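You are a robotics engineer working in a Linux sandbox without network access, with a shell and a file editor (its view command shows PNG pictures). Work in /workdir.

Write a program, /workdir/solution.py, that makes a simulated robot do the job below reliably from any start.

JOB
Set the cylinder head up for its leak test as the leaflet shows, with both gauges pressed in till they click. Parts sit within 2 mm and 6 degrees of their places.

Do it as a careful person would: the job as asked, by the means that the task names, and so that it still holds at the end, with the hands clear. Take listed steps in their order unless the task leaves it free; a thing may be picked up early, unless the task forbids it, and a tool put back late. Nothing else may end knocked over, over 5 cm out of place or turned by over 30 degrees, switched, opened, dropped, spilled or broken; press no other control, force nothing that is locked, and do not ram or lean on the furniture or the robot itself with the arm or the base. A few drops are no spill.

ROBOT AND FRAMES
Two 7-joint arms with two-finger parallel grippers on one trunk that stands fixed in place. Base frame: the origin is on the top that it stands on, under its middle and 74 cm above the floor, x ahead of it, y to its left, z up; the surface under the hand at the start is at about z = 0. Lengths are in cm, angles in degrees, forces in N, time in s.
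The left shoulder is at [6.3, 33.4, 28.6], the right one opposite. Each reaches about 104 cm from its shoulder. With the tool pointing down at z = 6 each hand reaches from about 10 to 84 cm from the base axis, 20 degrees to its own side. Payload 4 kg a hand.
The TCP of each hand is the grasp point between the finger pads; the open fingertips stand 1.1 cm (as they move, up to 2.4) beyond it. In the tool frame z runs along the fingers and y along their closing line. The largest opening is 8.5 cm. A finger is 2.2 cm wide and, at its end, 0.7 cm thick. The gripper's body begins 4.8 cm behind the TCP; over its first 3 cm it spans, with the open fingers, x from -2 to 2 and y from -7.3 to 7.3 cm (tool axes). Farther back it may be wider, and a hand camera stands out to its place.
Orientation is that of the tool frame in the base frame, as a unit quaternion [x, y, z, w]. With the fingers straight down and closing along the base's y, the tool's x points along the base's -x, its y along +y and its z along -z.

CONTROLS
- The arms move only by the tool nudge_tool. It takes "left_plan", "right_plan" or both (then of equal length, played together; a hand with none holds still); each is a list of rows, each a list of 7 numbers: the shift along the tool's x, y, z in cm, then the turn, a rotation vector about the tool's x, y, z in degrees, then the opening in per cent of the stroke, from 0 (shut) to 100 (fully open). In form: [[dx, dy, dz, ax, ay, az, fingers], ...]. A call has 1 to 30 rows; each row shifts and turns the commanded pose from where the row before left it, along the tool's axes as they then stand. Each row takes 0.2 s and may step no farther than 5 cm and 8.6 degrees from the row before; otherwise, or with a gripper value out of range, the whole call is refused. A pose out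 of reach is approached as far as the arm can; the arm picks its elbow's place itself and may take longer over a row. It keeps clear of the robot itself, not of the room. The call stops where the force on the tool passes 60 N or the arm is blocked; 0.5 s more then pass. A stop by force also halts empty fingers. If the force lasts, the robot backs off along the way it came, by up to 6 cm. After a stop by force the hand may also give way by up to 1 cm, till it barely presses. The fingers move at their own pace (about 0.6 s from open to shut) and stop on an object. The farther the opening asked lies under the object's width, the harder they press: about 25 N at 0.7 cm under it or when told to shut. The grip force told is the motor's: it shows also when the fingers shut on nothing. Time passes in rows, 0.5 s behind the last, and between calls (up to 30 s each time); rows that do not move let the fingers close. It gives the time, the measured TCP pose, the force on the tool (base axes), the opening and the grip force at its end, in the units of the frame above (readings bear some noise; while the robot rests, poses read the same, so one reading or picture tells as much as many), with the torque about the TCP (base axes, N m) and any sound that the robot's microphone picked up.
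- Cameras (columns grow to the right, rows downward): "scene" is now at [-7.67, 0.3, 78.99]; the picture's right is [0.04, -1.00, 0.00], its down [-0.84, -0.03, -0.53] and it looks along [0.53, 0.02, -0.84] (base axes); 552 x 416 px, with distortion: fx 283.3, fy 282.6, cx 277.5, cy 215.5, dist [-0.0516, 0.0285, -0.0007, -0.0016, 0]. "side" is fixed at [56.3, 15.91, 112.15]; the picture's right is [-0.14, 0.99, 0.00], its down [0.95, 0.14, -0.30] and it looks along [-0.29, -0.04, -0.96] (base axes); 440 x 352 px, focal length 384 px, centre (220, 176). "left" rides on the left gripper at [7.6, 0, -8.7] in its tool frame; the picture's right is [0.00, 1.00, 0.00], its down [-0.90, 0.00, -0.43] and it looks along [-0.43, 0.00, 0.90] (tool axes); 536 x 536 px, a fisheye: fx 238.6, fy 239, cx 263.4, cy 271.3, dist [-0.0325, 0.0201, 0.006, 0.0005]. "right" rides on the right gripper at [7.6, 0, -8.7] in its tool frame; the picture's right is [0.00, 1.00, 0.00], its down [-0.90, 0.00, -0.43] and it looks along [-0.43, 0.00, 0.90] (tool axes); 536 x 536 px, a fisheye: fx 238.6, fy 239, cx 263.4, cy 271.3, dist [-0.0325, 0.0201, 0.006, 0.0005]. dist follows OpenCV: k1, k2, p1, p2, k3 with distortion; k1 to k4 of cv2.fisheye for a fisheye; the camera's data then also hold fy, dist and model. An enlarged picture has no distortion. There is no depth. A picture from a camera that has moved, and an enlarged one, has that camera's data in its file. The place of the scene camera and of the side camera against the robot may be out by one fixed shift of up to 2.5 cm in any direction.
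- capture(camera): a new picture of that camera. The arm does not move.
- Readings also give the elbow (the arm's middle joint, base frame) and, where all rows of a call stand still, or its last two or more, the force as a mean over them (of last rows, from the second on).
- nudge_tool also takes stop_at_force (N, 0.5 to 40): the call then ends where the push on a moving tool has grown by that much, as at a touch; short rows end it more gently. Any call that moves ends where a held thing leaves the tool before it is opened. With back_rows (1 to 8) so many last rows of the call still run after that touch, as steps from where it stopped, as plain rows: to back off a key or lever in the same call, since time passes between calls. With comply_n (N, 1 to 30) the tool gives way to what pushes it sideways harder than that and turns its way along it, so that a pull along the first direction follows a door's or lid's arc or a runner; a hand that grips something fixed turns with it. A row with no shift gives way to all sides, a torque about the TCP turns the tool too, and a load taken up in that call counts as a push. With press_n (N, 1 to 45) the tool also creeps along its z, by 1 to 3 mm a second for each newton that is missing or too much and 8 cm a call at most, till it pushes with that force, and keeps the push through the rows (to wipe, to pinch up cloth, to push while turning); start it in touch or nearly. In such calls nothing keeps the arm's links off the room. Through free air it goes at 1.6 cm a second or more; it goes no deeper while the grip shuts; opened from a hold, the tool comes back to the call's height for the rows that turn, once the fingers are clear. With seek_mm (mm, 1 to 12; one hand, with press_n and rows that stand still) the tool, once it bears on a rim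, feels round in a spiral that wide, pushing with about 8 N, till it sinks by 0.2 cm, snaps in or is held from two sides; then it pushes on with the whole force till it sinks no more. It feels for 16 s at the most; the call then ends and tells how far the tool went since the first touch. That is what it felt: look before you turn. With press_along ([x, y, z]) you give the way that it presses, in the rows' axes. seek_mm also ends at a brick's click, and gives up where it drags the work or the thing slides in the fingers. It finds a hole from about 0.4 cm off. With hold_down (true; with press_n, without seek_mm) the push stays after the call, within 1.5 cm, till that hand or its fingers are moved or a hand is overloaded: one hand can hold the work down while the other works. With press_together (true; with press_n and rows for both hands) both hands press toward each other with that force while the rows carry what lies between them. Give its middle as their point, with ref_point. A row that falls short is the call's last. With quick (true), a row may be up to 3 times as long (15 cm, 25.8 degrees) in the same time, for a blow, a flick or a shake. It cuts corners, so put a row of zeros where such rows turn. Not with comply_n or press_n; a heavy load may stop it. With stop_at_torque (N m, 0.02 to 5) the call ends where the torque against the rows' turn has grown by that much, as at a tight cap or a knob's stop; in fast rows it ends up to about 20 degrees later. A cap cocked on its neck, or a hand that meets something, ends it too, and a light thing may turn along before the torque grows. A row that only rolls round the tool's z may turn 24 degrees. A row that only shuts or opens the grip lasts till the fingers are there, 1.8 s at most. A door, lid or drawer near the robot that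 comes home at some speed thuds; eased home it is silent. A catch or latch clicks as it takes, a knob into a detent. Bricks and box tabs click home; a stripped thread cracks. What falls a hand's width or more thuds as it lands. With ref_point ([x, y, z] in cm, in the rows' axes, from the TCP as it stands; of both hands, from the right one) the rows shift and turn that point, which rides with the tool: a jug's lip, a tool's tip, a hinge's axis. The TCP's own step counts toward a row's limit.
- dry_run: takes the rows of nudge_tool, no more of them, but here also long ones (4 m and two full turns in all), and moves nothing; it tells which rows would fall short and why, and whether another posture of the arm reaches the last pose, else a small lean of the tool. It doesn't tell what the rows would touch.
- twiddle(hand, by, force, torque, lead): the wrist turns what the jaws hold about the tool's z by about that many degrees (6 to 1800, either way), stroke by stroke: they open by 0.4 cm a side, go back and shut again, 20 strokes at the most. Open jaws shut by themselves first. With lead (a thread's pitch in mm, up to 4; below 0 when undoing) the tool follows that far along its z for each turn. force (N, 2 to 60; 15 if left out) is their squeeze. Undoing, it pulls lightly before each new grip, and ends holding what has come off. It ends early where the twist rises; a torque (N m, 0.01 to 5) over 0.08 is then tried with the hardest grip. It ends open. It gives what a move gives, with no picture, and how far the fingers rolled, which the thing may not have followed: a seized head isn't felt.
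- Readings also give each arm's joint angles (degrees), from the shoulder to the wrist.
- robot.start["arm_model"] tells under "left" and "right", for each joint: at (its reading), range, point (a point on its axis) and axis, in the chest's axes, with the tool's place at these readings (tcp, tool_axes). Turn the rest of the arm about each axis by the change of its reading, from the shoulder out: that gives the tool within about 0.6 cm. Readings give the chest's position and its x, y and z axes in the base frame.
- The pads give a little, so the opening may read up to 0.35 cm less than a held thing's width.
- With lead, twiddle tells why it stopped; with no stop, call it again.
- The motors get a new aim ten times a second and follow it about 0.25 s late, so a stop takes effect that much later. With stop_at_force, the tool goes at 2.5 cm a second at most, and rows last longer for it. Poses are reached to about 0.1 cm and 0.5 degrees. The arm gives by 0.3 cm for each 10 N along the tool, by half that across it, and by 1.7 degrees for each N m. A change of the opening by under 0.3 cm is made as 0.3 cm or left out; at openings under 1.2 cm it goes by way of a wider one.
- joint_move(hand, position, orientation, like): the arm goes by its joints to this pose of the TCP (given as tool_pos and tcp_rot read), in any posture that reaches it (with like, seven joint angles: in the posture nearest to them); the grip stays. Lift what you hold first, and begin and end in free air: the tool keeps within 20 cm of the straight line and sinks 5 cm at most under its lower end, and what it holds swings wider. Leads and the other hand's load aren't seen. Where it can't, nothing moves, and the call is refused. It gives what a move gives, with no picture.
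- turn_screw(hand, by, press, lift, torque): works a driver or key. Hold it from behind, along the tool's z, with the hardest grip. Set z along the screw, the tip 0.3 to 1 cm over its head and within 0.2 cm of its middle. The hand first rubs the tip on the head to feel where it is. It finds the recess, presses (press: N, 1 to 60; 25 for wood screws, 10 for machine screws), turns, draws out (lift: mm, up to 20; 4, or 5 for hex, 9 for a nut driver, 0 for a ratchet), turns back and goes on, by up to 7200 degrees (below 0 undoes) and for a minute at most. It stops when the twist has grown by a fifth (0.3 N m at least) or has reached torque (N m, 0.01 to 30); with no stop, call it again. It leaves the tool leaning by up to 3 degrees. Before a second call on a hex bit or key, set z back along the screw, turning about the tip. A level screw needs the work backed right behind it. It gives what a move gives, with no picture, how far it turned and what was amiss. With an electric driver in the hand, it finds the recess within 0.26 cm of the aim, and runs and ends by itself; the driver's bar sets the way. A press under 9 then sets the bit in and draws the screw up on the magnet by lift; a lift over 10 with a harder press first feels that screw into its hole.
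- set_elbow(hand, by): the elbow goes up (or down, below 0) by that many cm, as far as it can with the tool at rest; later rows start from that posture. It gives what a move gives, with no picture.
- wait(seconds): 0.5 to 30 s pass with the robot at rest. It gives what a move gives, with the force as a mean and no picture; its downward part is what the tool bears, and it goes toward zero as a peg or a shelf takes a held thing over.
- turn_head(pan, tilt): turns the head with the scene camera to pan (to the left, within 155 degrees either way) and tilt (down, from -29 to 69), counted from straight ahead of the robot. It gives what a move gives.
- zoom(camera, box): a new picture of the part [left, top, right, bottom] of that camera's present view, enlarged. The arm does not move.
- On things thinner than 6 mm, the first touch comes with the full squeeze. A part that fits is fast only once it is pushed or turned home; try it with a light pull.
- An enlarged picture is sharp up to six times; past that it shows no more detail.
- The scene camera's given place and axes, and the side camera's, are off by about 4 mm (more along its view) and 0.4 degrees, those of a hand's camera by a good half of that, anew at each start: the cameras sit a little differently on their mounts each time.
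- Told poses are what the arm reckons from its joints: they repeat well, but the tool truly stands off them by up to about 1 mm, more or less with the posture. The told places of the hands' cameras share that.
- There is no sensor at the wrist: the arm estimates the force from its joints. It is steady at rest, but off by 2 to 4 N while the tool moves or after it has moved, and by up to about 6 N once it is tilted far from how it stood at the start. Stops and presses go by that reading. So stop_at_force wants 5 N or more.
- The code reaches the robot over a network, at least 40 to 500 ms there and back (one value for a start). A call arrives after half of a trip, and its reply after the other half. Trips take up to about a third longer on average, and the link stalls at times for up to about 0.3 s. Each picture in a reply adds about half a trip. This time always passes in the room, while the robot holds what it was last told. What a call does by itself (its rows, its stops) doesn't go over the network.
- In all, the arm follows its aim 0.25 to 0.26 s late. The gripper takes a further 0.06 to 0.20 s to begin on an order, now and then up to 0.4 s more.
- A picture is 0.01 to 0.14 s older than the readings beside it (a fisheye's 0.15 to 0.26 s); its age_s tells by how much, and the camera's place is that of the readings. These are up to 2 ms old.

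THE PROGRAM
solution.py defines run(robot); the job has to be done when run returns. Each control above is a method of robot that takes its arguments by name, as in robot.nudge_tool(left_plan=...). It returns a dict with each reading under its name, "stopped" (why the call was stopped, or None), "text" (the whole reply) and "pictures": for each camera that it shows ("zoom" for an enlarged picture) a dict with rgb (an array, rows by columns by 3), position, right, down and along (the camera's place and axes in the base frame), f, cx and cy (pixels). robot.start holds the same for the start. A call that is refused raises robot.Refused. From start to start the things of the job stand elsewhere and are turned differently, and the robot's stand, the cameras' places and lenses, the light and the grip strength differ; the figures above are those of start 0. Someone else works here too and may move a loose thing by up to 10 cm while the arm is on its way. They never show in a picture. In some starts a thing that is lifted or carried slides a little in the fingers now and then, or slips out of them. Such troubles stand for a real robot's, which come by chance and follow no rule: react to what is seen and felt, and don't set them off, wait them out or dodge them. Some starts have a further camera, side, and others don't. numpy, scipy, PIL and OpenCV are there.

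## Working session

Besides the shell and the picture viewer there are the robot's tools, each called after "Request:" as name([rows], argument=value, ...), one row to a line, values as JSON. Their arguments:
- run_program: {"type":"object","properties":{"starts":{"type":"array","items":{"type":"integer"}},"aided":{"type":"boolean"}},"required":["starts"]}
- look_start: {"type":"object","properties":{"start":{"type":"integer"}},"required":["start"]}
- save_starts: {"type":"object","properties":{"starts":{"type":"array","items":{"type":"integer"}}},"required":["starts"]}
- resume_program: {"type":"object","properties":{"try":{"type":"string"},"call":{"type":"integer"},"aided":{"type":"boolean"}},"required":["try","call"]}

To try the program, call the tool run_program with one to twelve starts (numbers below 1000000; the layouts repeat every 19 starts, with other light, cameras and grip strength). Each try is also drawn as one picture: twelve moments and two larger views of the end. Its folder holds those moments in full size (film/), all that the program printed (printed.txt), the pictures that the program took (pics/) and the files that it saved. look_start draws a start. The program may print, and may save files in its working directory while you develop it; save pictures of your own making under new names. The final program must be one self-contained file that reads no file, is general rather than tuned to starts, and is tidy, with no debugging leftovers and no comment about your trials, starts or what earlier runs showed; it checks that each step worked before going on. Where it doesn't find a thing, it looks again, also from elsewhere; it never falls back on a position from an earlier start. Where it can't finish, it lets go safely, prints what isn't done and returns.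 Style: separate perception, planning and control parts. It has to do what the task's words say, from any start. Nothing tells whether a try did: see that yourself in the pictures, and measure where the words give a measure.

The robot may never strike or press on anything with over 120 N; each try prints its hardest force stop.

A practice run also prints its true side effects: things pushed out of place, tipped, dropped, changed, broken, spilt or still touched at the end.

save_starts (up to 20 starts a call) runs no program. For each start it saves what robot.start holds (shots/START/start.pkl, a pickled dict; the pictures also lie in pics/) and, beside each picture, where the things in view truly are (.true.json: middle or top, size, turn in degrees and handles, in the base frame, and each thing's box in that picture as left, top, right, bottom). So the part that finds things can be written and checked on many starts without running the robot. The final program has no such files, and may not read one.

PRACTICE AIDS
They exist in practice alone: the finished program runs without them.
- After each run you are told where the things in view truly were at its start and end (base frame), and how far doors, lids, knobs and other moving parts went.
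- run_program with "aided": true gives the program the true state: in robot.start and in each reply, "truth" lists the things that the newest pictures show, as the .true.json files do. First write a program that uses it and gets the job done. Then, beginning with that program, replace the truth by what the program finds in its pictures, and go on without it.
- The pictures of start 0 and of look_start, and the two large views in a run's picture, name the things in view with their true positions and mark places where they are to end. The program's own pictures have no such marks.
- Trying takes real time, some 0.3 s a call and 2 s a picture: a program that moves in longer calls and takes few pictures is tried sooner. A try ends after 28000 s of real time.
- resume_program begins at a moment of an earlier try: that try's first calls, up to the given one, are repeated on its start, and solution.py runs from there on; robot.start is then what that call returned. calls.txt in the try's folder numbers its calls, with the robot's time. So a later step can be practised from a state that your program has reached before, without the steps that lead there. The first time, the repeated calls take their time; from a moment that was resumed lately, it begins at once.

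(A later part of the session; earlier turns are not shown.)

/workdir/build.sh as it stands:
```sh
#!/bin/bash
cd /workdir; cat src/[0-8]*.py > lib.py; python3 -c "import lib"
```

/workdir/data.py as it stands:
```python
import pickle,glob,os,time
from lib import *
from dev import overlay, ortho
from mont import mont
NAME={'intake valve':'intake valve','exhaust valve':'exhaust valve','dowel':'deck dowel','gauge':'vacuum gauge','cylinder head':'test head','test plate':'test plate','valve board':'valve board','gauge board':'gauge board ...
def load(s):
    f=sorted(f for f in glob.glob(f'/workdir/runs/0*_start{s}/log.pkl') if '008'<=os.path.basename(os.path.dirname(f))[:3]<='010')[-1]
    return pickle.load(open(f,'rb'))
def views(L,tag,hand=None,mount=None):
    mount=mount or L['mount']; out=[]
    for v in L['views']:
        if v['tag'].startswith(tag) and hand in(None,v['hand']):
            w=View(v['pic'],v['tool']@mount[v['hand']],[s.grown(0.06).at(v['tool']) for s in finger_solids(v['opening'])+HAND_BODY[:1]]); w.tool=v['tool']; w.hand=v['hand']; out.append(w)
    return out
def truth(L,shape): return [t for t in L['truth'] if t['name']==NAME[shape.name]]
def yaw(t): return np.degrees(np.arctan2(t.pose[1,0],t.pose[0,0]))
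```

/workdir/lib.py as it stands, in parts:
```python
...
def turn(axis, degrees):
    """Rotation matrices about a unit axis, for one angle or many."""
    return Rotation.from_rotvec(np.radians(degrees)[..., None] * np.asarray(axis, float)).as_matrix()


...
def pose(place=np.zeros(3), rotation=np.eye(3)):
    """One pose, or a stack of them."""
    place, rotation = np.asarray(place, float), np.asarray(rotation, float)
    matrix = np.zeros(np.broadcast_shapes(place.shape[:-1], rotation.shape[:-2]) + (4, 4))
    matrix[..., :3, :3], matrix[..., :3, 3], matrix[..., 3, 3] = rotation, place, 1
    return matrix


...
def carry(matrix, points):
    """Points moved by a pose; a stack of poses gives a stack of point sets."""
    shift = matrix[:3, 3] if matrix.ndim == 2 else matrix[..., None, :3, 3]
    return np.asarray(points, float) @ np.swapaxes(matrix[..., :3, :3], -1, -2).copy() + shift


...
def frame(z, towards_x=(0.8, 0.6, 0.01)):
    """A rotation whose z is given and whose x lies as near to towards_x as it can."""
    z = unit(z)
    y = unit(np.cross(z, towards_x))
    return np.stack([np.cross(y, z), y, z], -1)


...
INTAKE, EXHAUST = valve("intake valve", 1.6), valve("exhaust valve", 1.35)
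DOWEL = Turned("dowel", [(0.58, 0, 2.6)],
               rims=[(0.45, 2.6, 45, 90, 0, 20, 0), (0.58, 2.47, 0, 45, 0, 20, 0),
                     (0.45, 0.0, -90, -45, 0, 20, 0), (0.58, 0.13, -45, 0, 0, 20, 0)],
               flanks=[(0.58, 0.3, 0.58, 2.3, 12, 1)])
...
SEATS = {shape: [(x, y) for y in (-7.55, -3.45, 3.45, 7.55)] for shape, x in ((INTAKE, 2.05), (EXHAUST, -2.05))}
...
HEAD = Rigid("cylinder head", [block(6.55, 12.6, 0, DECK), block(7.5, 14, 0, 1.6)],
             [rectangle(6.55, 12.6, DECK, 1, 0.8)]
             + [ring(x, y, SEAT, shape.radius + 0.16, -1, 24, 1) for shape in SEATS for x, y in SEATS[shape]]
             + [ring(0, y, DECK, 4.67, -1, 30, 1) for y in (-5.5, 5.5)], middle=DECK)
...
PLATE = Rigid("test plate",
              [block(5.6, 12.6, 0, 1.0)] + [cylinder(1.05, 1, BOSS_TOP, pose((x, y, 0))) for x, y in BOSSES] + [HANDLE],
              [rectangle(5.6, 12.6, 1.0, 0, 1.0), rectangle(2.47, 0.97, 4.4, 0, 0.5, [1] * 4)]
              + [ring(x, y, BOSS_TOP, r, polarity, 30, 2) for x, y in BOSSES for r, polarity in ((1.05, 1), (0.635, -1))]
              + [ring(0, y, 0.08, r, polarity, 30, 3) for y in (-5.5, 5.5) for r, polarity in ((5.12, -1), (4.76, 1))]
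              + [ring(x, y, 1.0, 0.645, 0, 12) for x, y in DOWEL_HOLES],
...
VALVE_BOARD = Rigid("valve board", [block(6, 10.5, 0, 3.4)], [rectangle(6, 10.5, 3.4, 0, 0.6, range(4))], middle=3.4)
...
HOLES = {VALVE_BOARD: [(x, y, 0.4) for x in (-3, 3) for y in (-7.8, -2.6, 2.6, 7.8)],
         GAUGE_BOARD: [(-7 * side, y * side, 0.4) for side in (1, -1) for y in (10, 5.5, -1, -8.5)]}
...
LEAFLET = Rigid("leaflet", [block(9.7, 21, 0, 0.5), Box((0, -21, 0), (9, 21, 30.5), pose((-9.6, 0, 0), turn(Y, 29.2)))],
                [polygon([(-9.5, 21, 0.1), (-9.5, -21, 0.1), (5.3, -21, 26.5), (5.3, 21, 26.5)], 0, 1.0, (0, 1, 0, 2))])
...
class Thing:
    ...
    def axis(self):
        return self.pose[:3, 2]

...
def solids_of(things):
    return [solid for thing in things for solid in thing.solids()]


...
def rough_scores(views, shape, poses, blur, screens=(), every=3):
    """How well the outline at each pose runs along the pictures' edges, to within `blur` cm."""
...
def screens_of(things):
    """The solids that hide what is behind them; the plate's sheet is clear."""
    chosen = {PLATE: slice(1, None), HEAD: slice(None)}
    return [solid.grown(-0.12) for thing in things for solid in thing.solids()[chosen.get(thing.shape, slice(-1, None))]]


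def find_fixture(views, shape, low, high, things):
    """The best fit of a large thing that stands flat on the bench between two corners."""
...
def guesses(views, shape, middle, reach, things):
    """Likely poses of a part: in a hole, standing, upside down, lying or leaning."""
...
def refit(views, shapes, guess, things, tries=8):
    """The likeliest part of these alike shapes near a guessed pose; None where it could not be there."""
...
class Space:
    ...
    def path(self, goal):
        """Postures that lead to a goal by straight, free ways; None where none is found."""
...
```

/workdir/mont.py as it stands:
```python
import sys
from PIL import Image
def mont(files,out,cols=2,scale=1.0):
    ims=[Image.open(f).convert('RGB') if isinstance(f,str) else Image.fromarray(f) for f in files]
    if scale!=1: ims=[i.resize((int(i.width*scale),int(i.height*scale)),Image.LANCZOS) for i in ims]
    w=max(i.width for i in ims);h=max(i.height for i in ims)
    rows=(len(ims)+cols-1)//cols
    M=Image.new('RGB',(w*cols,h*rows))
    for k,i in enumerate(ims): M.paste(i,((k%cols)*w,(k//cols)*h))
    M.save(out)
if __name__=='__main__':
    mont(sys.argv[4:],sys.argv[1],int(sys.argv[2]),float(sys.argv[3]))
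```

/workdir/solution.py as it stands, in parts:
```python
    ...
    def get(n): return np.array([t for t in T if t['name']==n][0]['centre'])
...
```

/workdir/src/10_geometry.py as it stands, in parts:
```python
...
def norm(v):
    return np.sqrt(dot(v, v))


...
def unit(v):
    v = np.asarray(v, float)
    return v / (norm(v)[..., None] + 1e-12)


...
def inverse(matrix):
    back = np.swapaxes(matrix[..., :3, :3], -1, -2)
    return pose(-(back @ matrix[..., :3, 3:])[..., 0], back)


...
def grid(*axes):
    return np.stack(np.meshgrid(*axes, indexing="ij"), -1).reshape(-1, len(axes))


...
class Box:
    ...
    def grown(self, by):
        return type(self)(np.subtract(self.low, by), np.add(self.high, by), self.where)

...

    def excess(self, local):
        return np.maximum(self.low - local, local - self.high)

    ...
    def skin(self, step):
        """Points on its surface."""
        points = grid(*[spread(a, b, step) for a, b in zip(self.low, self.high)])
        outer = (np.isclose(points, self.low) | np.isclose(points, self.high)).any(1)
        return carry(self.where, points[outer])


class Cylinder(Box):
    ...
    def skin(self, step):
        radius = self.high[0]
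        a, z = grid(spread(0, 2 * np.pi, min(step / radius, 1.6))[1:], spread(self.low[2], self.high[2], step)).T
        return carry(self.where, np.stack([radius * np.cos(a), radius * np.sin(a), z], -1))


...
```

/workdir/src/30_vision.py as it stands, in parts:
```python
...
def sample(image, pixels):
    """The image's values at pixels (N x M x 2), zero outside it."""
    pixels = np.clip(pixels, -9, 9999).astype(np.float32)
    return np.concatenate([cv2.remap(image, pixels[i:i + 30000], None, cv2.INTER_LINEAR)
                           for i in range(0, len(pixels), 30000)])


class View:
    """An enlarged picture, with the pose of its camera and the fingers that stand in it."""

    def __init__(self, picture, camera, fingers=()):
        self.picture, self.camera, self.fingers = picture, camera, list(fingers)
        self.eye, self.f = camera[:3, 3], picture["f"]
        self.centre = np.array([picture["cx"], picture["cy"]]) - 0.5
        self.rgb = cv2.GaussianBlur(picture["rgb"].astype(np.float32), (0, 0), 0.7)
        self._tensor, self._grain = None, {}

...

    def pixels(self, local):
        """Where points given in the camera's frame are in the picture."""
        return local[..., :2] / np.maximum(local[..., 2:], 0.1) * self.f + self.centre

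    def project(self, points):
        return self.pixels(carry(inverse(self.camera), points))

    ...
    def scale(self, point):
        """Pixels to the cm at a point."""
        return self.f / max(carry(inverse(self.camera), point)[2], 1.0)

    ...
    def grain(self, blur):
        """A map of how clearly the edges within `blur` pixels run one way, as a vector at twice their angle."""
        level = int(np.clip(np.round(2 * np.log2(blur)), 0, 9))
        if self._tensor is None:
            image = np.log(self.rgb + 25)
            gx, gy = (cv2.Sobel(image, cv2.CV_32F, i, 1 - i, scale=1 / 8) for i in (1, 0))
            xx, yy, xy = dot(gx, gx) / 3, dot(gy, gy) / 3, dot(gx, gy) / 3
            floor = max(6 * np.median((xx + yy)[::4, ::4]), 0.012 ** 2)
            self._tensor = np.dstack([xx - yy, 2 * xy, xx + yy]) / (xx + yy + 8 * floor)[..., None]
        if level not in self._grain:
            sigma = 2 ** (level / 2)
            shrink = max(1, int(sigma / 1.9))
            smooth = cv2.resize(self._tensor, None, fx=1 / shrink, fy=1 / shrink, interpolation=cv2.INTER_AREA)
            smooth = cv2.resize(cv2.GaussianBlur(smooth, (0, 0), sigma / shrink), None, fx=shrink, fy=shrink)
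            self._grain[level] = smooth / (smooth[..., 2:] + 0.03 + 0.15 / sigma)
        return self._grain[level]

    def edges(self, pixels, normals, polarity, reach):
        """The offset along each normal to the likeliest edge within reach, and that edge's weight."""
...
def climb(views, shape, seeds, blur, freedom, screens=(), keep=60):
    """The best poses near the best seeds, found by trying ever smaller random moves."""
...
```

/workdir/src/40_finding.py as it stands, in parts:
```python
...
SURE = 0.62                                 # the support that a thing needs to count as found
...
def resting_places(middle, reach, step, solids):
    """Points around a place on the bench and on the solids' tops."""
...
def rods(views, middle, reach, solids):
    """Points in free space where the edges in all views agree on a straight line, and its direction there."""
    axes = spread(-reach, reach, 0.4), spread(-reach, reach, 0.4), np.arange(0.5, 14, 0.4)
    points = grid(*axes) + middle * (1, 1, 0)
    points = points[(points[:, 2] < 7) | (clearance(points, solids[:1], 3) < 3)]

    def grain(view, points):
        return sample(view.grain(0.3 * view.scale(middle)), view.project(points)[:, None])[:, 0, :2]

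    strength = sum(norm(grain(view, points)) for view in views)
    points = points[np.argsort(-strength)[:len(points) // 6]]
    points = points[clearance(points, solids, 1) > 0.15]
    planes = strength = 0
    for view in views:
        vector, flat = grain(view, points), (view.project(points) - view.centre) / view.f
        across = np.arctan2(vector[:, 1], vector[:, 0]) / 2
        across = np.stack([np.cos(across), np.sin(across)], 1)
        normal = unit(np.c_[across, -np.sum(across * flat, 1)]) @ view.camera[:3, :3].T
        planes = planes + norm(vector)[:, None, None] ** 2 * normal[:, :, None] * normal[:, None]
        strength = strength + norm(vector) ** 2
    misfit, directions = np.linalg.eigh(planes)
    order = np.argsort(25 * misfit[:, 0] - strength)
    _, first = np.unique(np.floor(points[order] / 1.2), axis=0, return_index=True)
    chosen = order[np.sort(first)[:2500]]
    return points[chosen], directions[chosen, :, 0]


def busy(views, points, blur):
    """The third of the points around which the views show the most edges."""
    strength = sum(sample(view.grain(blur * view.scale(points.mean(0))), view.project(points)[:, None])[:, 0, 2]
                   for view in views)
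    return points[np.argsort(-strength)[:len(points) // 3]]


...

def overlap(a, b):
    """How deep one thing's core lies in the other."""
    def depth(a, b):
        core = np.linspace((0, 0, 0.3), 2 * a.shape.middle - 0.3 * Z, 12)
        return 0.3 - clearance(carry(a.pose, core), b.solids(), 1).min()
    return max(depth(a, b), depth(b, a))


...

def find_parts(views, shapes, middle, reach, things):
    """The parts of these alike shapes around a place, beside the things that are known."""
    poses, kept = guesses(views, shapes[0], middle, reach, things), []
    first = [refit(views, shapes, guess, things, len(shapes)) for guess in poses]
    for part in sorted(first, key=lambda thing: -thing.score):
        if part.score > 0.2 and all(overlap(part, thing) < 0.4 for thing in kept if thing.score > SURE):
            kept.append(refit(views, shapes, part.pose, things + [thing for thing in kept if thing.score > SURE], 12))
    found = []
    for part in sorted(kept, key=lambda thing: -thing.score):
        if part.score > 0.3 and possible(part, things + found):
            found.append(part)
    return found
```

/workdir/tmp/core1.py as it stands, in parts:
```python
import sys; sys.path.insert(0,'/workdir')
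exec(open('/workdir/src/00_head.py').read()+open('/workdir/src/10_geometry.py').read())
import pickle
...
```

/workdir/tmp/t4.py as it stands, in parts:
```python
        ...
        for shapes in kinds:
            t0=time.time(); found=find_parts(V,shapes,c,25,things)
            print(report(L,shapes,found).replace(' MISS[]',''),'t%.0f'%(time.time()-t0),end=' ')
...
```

View /workdir/tmp/a.png

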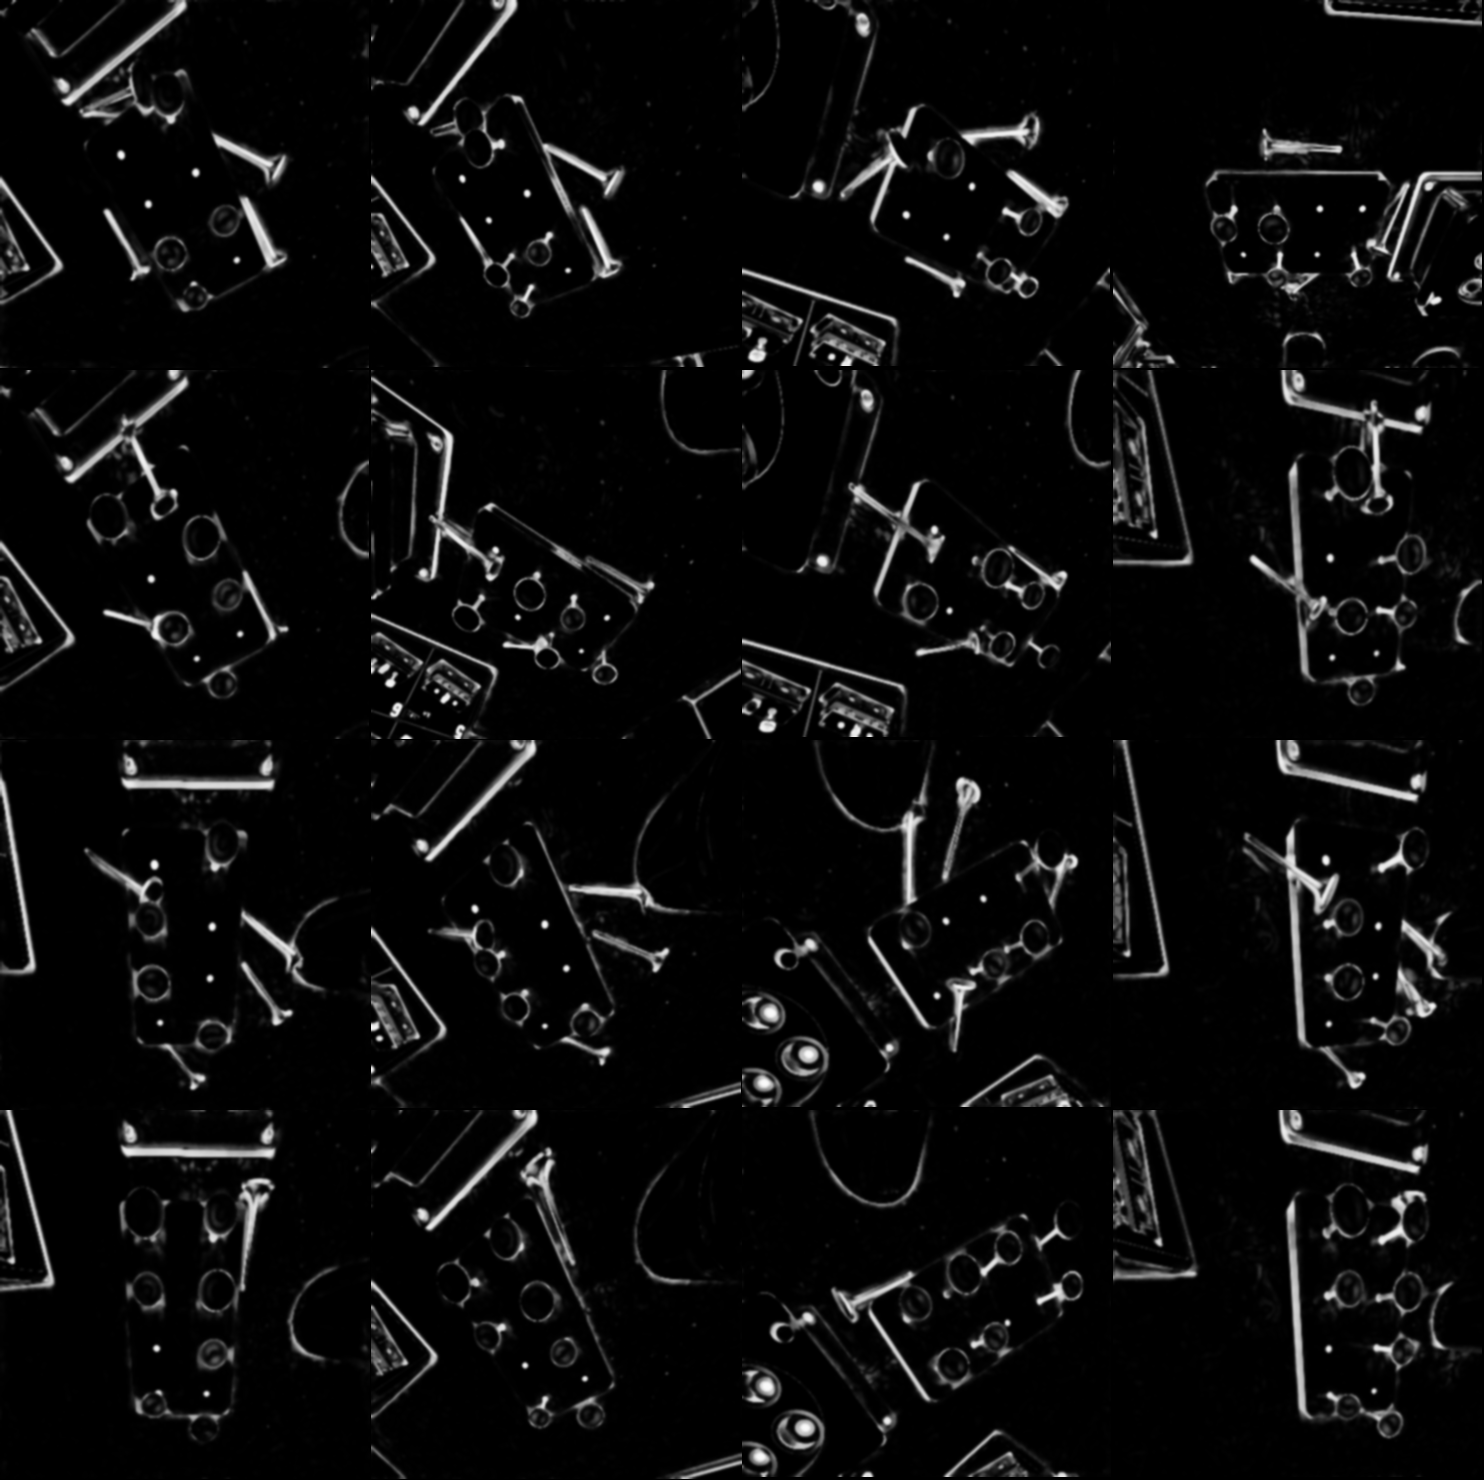

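```bash
cd /workdir; export OMP_NUM_THREADS=1; cat > tmp/t6.py <<'E'
import sys; sys.path.insert(0,'/workdir')
from data import *
s=int(sys.argv[1]); L=load(s); D=pickle.load(open(f'tmp/fix{s}.pkl','rb')); F=D['fix']
things=[Thing(HEAD,D['head']),Thing(LEAFLET,F['leaflet'])]
V=views(L,'valve',None,D['mount']); c=F['valve board'][:3,3]
things.append(find_fixture(V,VALVE_BOARD,c-4,c+4,things))
solids=solids_of(things); sc=screens_of(things)
G=guesses(V,INTAKE,c,25,things)
for k,g in enumerate(G[8:]): print(k+8,carry(g,INTAKE.middle).round(1),g[:3,2].round(2),[round(rough_scores(V,q,g[None],b,sc)[0],2) for q,b in((INTAKE,.3),(INTAKE,.1),(EXHAUST,.1))])
for sh in(INTAKE,EXHAUST):
  for t in truth(L,sh):
    if t['tilt']<30: continue
    best=[]
    for a in range(0,360,10):
        w=turn(Z,a)@turn(Y,t['tilt'])@Z; P=pose(t['centre']-4.4*w,frame(w,Z)); best.append((rough_scores(V,sh,P[None],.3,sc)[0],a,P))
    P=max(best,key=lambda b:b[0])[2]; f=refit(V,[sh],P,things)
    print(t['name'],t['centre'],f.axis.round(2),round(f.score,2),[round(rough_scores(V,q,f.pose[None],b,sc)[0],2) for q,b in((INTAKE,.3),(INTAKE,.1),(EXHAUST,.1))])
E
python3 tmp/t6.py 0 | sed 's/np.float64//g'
```

```text
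8 [31.1 36.1  6.8] [ 0.01 -0.12  0.99] [(0.13), (0.15), (0.12)]
9 [52.4 30.7  7.2] [-0.07 -0.06  1.  ] [(0.13), (0.14), (0.1)]
10 [53.1 32.1  4.5] [0.18 0.2  0.96] [(0.15), (0.14), (0.13)]
11 [27.5 38.6  4.7] [ 0.05 -0.1   0.99] [(0.11), (0.13), (0.08)]
12 [52.  32.2  5.2] [0.07 0.24 0.97] [(0.14), (0.13), (0.12)]
13 [36.6 38.2  8. ] [0.06 0.03 1.  ] [(0.11), (0.12), (0.14)]
14 [27.1 40.6  4.3] [0.06 0.22 0.97] [(0.12), (0.12), (0.08)]
15 [27.  37.9  4.3] [0.12 0.2  0.97] [(0.09), (0.12), (0.1)]
16 [39.9 17.3  4.7] [0.06 0.09 0.99] [(0.09), (0.1), (0.08)]
17 [53.1 30.7  4.2] [-0.04 -0.05 -1.  ] [(0.42), (0.31), (0.29)]
18 [52.7 30.9  4.3] [ 0.07 -0.06 -1.  ] [(0.38), (0.26), (0.24)]
19 [52.4 30.6  5.6] [ 0.04  0.03 -1.  ] [(0.34), (0.26), (0.26)]
20 [26.8 40.7  0.8] [-0.03  0.99  0.13] [(0.41), (0.47), (0.43)]
21 [25.3 32.   0.8] [-0.59  0.79  0.13] [(0.43), (0.46), (0.46)]
22 [54.1 27.1  5.4] [0.07 0.99 0.13] [(0.51), (0.43), (0.44)]
23 [26.4 30.5  0.7] [ 0.7  -0.71  0.13] [(0.46), (0.42), (0.42)]
24 [53.  27.2  3.4] [0.09 0.99 0.13] [(0.49), (0.41), (0.4)]
25 [52.5 17.7  4. ] [0.32 0.94 0.13] [(0.41), (0.42), (0.38)]
26 [26.  31.4  0.9] [ 0.73 -0.67  0.13] [(0.43), (0.4), (0.41)]
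27 [26.9 29.7  0.7] [ 0.63 -0.77  0.13] [(0.43), (0.4), (0.4)]
28 [35.2 22.5  0.9] [-0.84  0.53  0.13] [(0.34), (0.36), (0.36)]
29 [54.9 27.   6.7] [0.06 0.99 0.13] [(0.42), (0.37), (0.38)]
30 [53.9 26.7  5.9] [0.28 0.95 0.13] [(0.42), (0.35), (0.35)]
31 [51.9 27.2  1.5] [0.16 0.98 0.13] [(0.41), (0.33), (0.34)]
32 [35.5 21.6  2.7] [-0.78  0.36  0.51] [(0.39), (0.5), (0.4)]
33 [26.9 41.   0.6] [0.05 0.95 0.32] [(0.46), (0.47), (0.48)]
34 [58.  31.1  5.2] [0.57 0.04 0.82] [(0.41), (0.45), (0.44)]
35 [25.3 32.1  0.9] [-0.56  0.8   0.19] [(0.43), (0.46), (0.48)]
36 [59.3 31.2  4.6] [0.54 0.05 0.84] [(0.42), (0.42), (0.42)]
37 [25.3 32.   1.2] [-0.58  0.81  0.05] [(0.43), (0.46), (0.45)]
38 [52.2 16.1  3.7] [ 0.03 -0.94 -0.33] [(0.4), (0.42), (0.31)]
39 [55.1 30.1  2.5] [-0.8  -0.05 -0.6 ] [(0.43), (0.41), (0.45)]
40 [56.9 31.3  6.2] [0.49 0.1  0.87] [(0.45), (0.41), (0.41)]
41 [54.  26.5  5.3] [0.12 0.97 0.2 ] [(0.51), (0.42), (0.4)]
42 [53.2 15.6  5.6] [ 0.17 -0.88 -0.45] [(0.39), (0.42), (0.38)]
43 [55.6 30.5  1.6] [-0.85 -0.18 -0.49] [(0.44), (0.4), (0.42)]
44 [52.7 27.2  3.7] [0.13 0.99 0.08] [(0.44), (0.4), (0.38)]
45 [53.7 26.5  5.4] [0.25 0.96 0.11] [(0.44), (0.41), (0.39)]
46 [50.9 15.   5.3] [ 0.29 -0.61 -0.74] [(0.34), (0.38), (0.38)]
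47 [60.5 31.4  3.7] [0.5  0.1  0.86] [(0.46), (0.35), (0.35)]
48 [26.8 30.2  1. ] [ 0.7  -0.7   0.14] [(0.44), (0.4), (0.4)]
49 [52.6 25.   3. ] [-0.01 -0.88 -0.47] [(0.37), (0.38), (0.34)]
intake valve [26.7, 40.7, 0.9] [-0.01  0.99  0.13] 0.7 [(0.41), (0.47), (0.42)]
intake valve [25.3, 32.0, 0.9] [-0.58  0.8   0.17] 0.71 [(0.44), (0.47), (0.49)]
intake valve [35.4, 21.7, 2.5] [-0.76  0.37  0.53] 0.77 [(0.39), (0.5), (0.4)]
exhaust valve [42.5, 33.4, 0.8] [0.06 0.99 0.12] 0.8 [(0.3), (0.3), (0.42)]
```

```bash
cd /workdir; export OMP_NUM_THREADS=1; python3 - <<'E'
s=open('src/30_vision.py').read()
s=s.replace('''    def __init__(self, picture, camera, fingers=()):
        self.picture, self.camera, self.fingers = picture, camera, list(fingers)
''','''    def __init__(self, picture, camera, fingers=(), attention=1.0):
        self.picture, self.camera, self.fingers, self.attention = picture, camera, list(fingers), attention
''')
s=s.replace('''    def pixels(self, local):''','''    def without(self, things):
        """The same view, with the grain blind to the edges that these things explain."""
        attention = np.ones(self.rgb.shape[:2], np.uint8)
        for thing in things:
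            for solid in thing.solids():
                if thing.shape is LEAFLET or isinstance(solid, Cylinder):
                    patches = [solid.grown(0.1).skin(1.0)]
                else:
                    patches = [carry(solid.where, np.linspace(a, b, 9)) for a, b in solid.edges()]
                for patch in patches:
                    patch = patch[carry(inverse(self.camera), patch)[:, 2] > 3]
                    if len(patch):
                        hull = cv2.convexHull(self.project(patch).round().astype(np.int32))
                        cv2.fillConvexPoly(attention, hull, 0)
                        cv2.polylines(attention, [hull], True, 0, 25 if thing.shape is LEAFLET else 7)
        return View(self.picture, self.camera, self.fingers, attention[..., None])

    def pixels(self, local):''')
s=s.replace('''            self._tensor = np.dstack([xx - yy, 2 * xy, xx + yy]) / (xx + yy + 8 * floor)[..., None]''','''            self._tensor = np.dstack([xx - yy, 2 * xy, xx + yy]) / (xx + yy + 8 * floor)[..., None] * self.attention''')
open('src/30_vision.py','w').write(s)
s=open('src/10_geometry.py').read()
s=s.replace('''    def excess(self, local):
        return np.maximum(self.low - local''','''    def edges(self):
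        """The ends of its twelve edges, in its own frame."""
        corners = grid(*zip(self.low, self.high))
        return [(corners[i], corners[i + step]) for step in (1, 2, 4) for i in range(8) if not i & step]

    def excess(self, local):
        return np.maximum(self.low - local''')
open('src/10_geometry.py','w').write(s)

s=open('src/40_finding.py').read()
a=s.index('def busy('); b=s.index('def overlap(')
s=s[:a]+'''def busy(views, points, blur, share):
    """The share of the points around which the views show the most edges."""
    strength = sum(sample(view.grain(blur * view.scale(points.mean(0))), view.project(points)[:, None])[:, 0, 2]
                   for view in views)
    return points[np.argsort(-strength)[:int(share * len(points)) + 1]]


def guesses(views, shape, middle, reach, things):
    """Likely poses of a part that is in no hole: standing, upside down, lying or leaning."""
    solids, screens = solids_of(thing for thing in things if isinstance(thing.shape, Rigid)), screens_of(things)
    views = [view.without(things) for view in views]
    if shape is PLATE:
        places = resting_places(middle, reach, 1.3, solids)
        seeds = pose(places[:, None], turn(Z, np.arange(0, 180, 7.5))).reshape(-1, 4, 4)
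        return climb(views, shape, seeds, 0.7, (0.8, 0.8, 0.6, 4, 4, 4), keep=20)
    places, half, free = resting_places(middle, reach, 0.35, solids), shape.length / 2, (0.3, 0.3, 0.4, 5, 5, 0)
    middles = busy(views, places + shape.length * Z, shape.radius, 0.25) - half * Z
    families = [(pose(middles - half * Z), free, 20), (pose(middles + half * Z, turn(X, 180)), free, 10)]
    rise, height, girth = (0.13, 0.85, 0.3) if shape in SEATS else (0.0, shape.radius, shape.radius)
    middles = busy(views, places + height * Z, girth, 0.08)
    ways = unit(turn(Z, np.arange(0, 180 if shape is DOWEL else 360, 12 if shape in SEATS else 22.5)) @ X + rise * Z)
    families.append((np.concatenate([pose(middles - half * way, frame(way, Z)) for way in ways]), (0, .3, .4, 5, 0, 0), 25))
    if shape in SEATS:
        points, ways = rods(views, middle, reach, solids)
        steep = (np.abs(ways[:, 2]) > 0.25) | (points[:, 2] > 1.6)
        families.append((np.concatenate([pose(points - along * side * ways, frame(side * ways))[steep]
                                         for side in (1, -1) for along in np.arange(1, 7, 0.7)]), free, 30))
    return np.concatenate([climb(views, shape, seeds, 0.3, freedom, screens, keep) for seeds, freedom, keep in families])


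'''+s[b:]
a=s.index('def find_parts(')
s=s[:a]+'''def sift(views, shapes, poses, things):
    """The sure parts near guessed poses; the best ones are taken first, and rule out what they overlap."""
    found = []
    for part in sorted([refit(views, shapes, guess, things, len(shapes)) for guess in poses], key=lambda p: -p.score):
        if part.score > 0.3 and all(overlap(part, thing) < 0.4 for thing in found):
            part = refit(views, shapes, part.pose, things + found, 12)
            if part.score > SURE:
                found.append(part)
    return found


def find_parts(views, shapes, count, middle, reach, things):
    """Up to `count` parts of these alike shapes around a place, beside the things that are known."""
    holes = [pose(hole) for thing in things if thing.shape in HOLES and shapes[0] is not PLATE
             for hole in carry(thing.pose, HOLES[thing.shape]) if norm((hole - middle)[:2]) < reach]
    found = sift(views, shapes, holes, things)
    for shape in shapes + shapes[:1]:
        if len(found) < count:
            found += sift(views, shapes, guesses(views, shape, middle, reach, things + found), things + found)
    return sorted(found, key=lambda thing: -thing.score)[:count]
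'''
s=s.replace("chosen = order[np.sort(first)[:2500]]","chosen = order[np.sort(first)[:1000]]")
open('src/40_finding.py','w').write(s)
s=open('tmp/t4.py').read()
s=s.replace("find_parts(V,shapes,c,25,things)","find_parts(V,shapes,{'in':8,'te':1}.get(shapes[0].name[:2],2),c,25,things)")
open('tmp/t4.py','w').write(s)
E
./build.sh; (python3 tmp/t4.py v 0 1 2 3 4 5 6 7 8 9 > tmp/o1 &  python3 tmp/t4.py v 10 11 12 13 14 15 16 17 18 > tmp/o2; wait); cat tmp/o1 tmp/o2
```

```text
0 valve 0.81 [ 0.03 -0.05] -0.0 t3 intak: 0.89 0.88 0.81 0.79 0.78 0.75 0.72 0.70 false  t14 
1 valve 0.82 [-0.15 -0.13] 0.2 t2 intak: 0.91(0.24,0) 0.85 0.85 0.84 0.81 0.80 0.80 0.79(0.24,1) false  t12 
2 valve 0.80 [0.09 0.03] -0.0 t2 intak: 0.85 0.85 0.85 0.84 0.82 0.80 0.79 0.75 false  t12 
3 valve 0.80 [0.1  0.02] -0.1 t2 intak: 0.86 0.83 0.82 0.81 0.81 0.80 0.73 0.63 false  t15 
4 valve 0.85 [ 0.11 -0.  ] -0.1 t2 intak: 0.88 0.86 0.82 0.81 0.79 0.76 0.75 0.70 false  t16 
5 valve 0.85 [ 0.12 -0.02] 0.0 t2 intak: 0.85 0.85 0.78 0.77 0.74 0.72 0.64 MISS[([14.5, 22.3, 0.8], 83)] false  t34 
6 valve 0.85 [ 0.02 -0.05] -0.0 t2 intak: 0.92 0.86 0.84 0.82 0.80 0.78 0.77 0.74 false  t12 
7 valve 0.82 [-0.12  0.04] 0.4 t2 intak: 0.84 0.83(0.32,1) 0.79 0.77 0.75(0.22,1) 0.74(0.22,0) 0.73(0.24,1) 0.73 false  t13 
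8 valve 0.80 [0.04 0.01] 0.6 t2 intak: 0.83 0.82 0.80 0.79 0.78 0.77 0.76 0.74 false  t4 
9 valve 0.86 [-0.04 -0.05] -0.3 t1 intak: 0.89 0.84 0.78 0.76 0.75(0.20,0) 0.75 0.75 0.75 false  t16 
10 valve 0.83 [ 0.11 -0.05] 0.0 t3 intak: 0.92 0.85 0.84 0.80 0.74 0.74 0.74 0.63 false  t17 
11 valve 0.82 [ 0.09 -0.09] -0.1 t2 intak: 0.87 0.86 0.83 0.83 0.81 0.81 0.78 0.77 false  t12 
12 valve 0.83 [ 0.   -0.08] -0.3 t2 intak: 0.84 0.84 0.83 0.82 0.79 0.78 0.78 MISS[([13.6, 31.8, 0.9], 81)] false  t36 
13 valve 0.86 [-0.04 -0.12] -0.1 t2 intak: 0.92 0.89 0.83 0.82 0.81 0.79 0.77 0.75 false  t17 
14 valve 0.85 [ 0.04 -0.05] 0.3 t2 intak: 0.86 0.84 0.82 0.81 0.79 0.75 0.75 0.70 false  t15 
15 valve 0.84 [-0.05 -0.17] -0.4 t2 intak: 0.86 0.85(0.20,0) 0.85 0.81 0.80 0.80 0.78 0.76 false  t14 
16 valve 0.80 [-0.08 -0.19] -0.5 t2 intak: 0.78 0.73(0.24,0) 0.72 0.68(0.24,2) 0.67 0.66(0.29,1) 0.64(0.25,0) 0.63 false  t16 
17 valve 0.85 [-0.07  0.03] -0.3 t2 intak: 0.82(0.20,2) 0.74(0.21,1) 0.72(0.26,1) 0.70 0.69 0.66 0.65 0.65 false  t13 
18 valve 0.86 [-0.02 -0.17] -0.0 t2 intak: 0.89 0.87 0.80(0.21,0) 0.78 0.76 0.74 0.74 0.70(0.22,0) false  t15 /workdir/lib.py:527: RuntimeWarning: divide by zero encountered in divide
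  weight = np.where((here >= before) & (here > after) & (here > 0.025), here / (here + 0.05), 0)
```

```bash
cd /workdir; export OMP_NUM_THREADS=1; sed -i 's|here / (here + 0.05), 0)|here / (np.abs(here) + 0.05), 0)|' src/30_vision.py; ./build.sh; (python3 tmp/t4.py g 0 1 2 3 4 5 6 7 8 9 > tmp/o1 &  python3 tmp/t4.py g 10 11 12 13 14 15 16 17 18 > tmp/o2; wait); cat tmp/o1 tmp/o2
```

```text
0 gauge 0.91 [ 0.04 -0.01] -0.1 t3 test : 0.88 false  t5 gauge: 0.94 0.93 false  t7 dowel: 0.86 0.86 false  t8 
1 gauge 0.92 [-0.06 -0.04] -0.2 t2 test : 0.88 false  t4 gauge: 0.91 0.90 false  t1 dowel: 0.80(0.26,2) MISS[([28.0, -15.4, 1.7], 0)] false 0.80@[28, -16, 2]/6 t8 
2 gauge 0.95 [0.   0.02] -0.5 t2 test : 0.85 false  t4 gauge: 0.94 0.93 false  t1 dowel: 0.90 0.89 false  t5 
3 gauge 0.88 [0.03 0.04] -0.3 t2 test : 0.85 false  t4 gauge: 0.92 0.90 false  t0 dowel: 0.85 0.83 false  t0 
4 gauge 0.81 [-0.02  0.06] -0.4 t2 test : 0.78 false  t5 gauge: 0.93 0.92 false  t0 dowel: 0.83 0.83 false  t1 
5 gauge 0.87 [-0.16  0.07] -0.2 t2 test : 0.74 false  t4 gauge: 0.89(0.21,0) 0.87 false  t5 dowel: 0.81 0.77 false  t9 
6 gauge 0.94 [-0.02  0.02] 0.1 t2 test : 0.86 false  t3 gauge: 0.94 0.93 false  t4 dowel: 0.85 0.82 false  t5 
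7 gauge 0.81 [-0.2   0.07] -0.1 t1 test : 0.73 false  t4 gauge: 0.93 0.92 false  t4 dowel: 0.82(0.30,2) 0.82(0.20,2) false  t0 
8 gauge 0.86 [-0.03  0.14] 0.3 t2 test : 0.82 false  t3 gauge: 0.88 0.80 false  t4 dowel: 0.82 0.82 false  t0 
9 gauge 0.88 [0.02 0.03] 0.3 t1 test : 0.92 false  t3 gauge: 0.91 0.90 false  t0 dowel: 0.88 0.86 false  t0 
10 gauge 0.95 [0.07 0.07] -0.1 t3 test : 0.86 false  t4 gauge: 0.93 0.92 false  t1 dowel: 0.86 0.81 false  t7 
11 gauge 0.90 [-0.14 -0.01] -0.6 t2 test : 0.84 false  t4 gauge: 0.95 0.87 false  t6 dowel: 0.87 0.86 false  t6 
12 gauge 0.94 [-0.05 -0.06] -0.1 t2 test : 0.87 false  t4 gauge: 0.95 0.92 false  t1 dowel: 0.87 0.86 false  t5 
13 gauge 0.95 [0.06 0.01] -0.1 t1 test : 0.85 false  t3 gauge: 0.93 0.91 false  t0 dowel: 0.86 0.84 false  t5 
14 gauge 0.88 [-0.09  0.03] 0.0 t1 test : 0.82 false  t4 gauge: 0.95 0.93 false  t1 dowel: 0.84 0.81 false  t6 
15 gauge 0.89 [-0.06  0.03] 0.1 t2 test : 0.84 false  t3 gauge: 0.90 0.80(0.27,1) false  t5 dowel: 0.88 0.78 false  t6 
16 gauge 0.88 [-0.   -0.07] -0.2 t2 test : 0.82 false  t3 gauge: 0.91 0.87 false  t4 dowel: 0.86 0.85 false  t6 
17 gauge 0.88 [-0.07  0.06] -0.0 t2 test : 0.89 false  t3 gauge: 0.93 0.93 false  t5 dowel: 0.84 0.83 false  t4 
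18 gauge 0.92 [ 0.04 -0.05] -0.5 t1 test : 0.83 false  t3 gauge: 0.90(0.21,1) 0.89 false  t4 dowel: 0.80(0.20,2) 0.74(0.17,4) false  t1 
```

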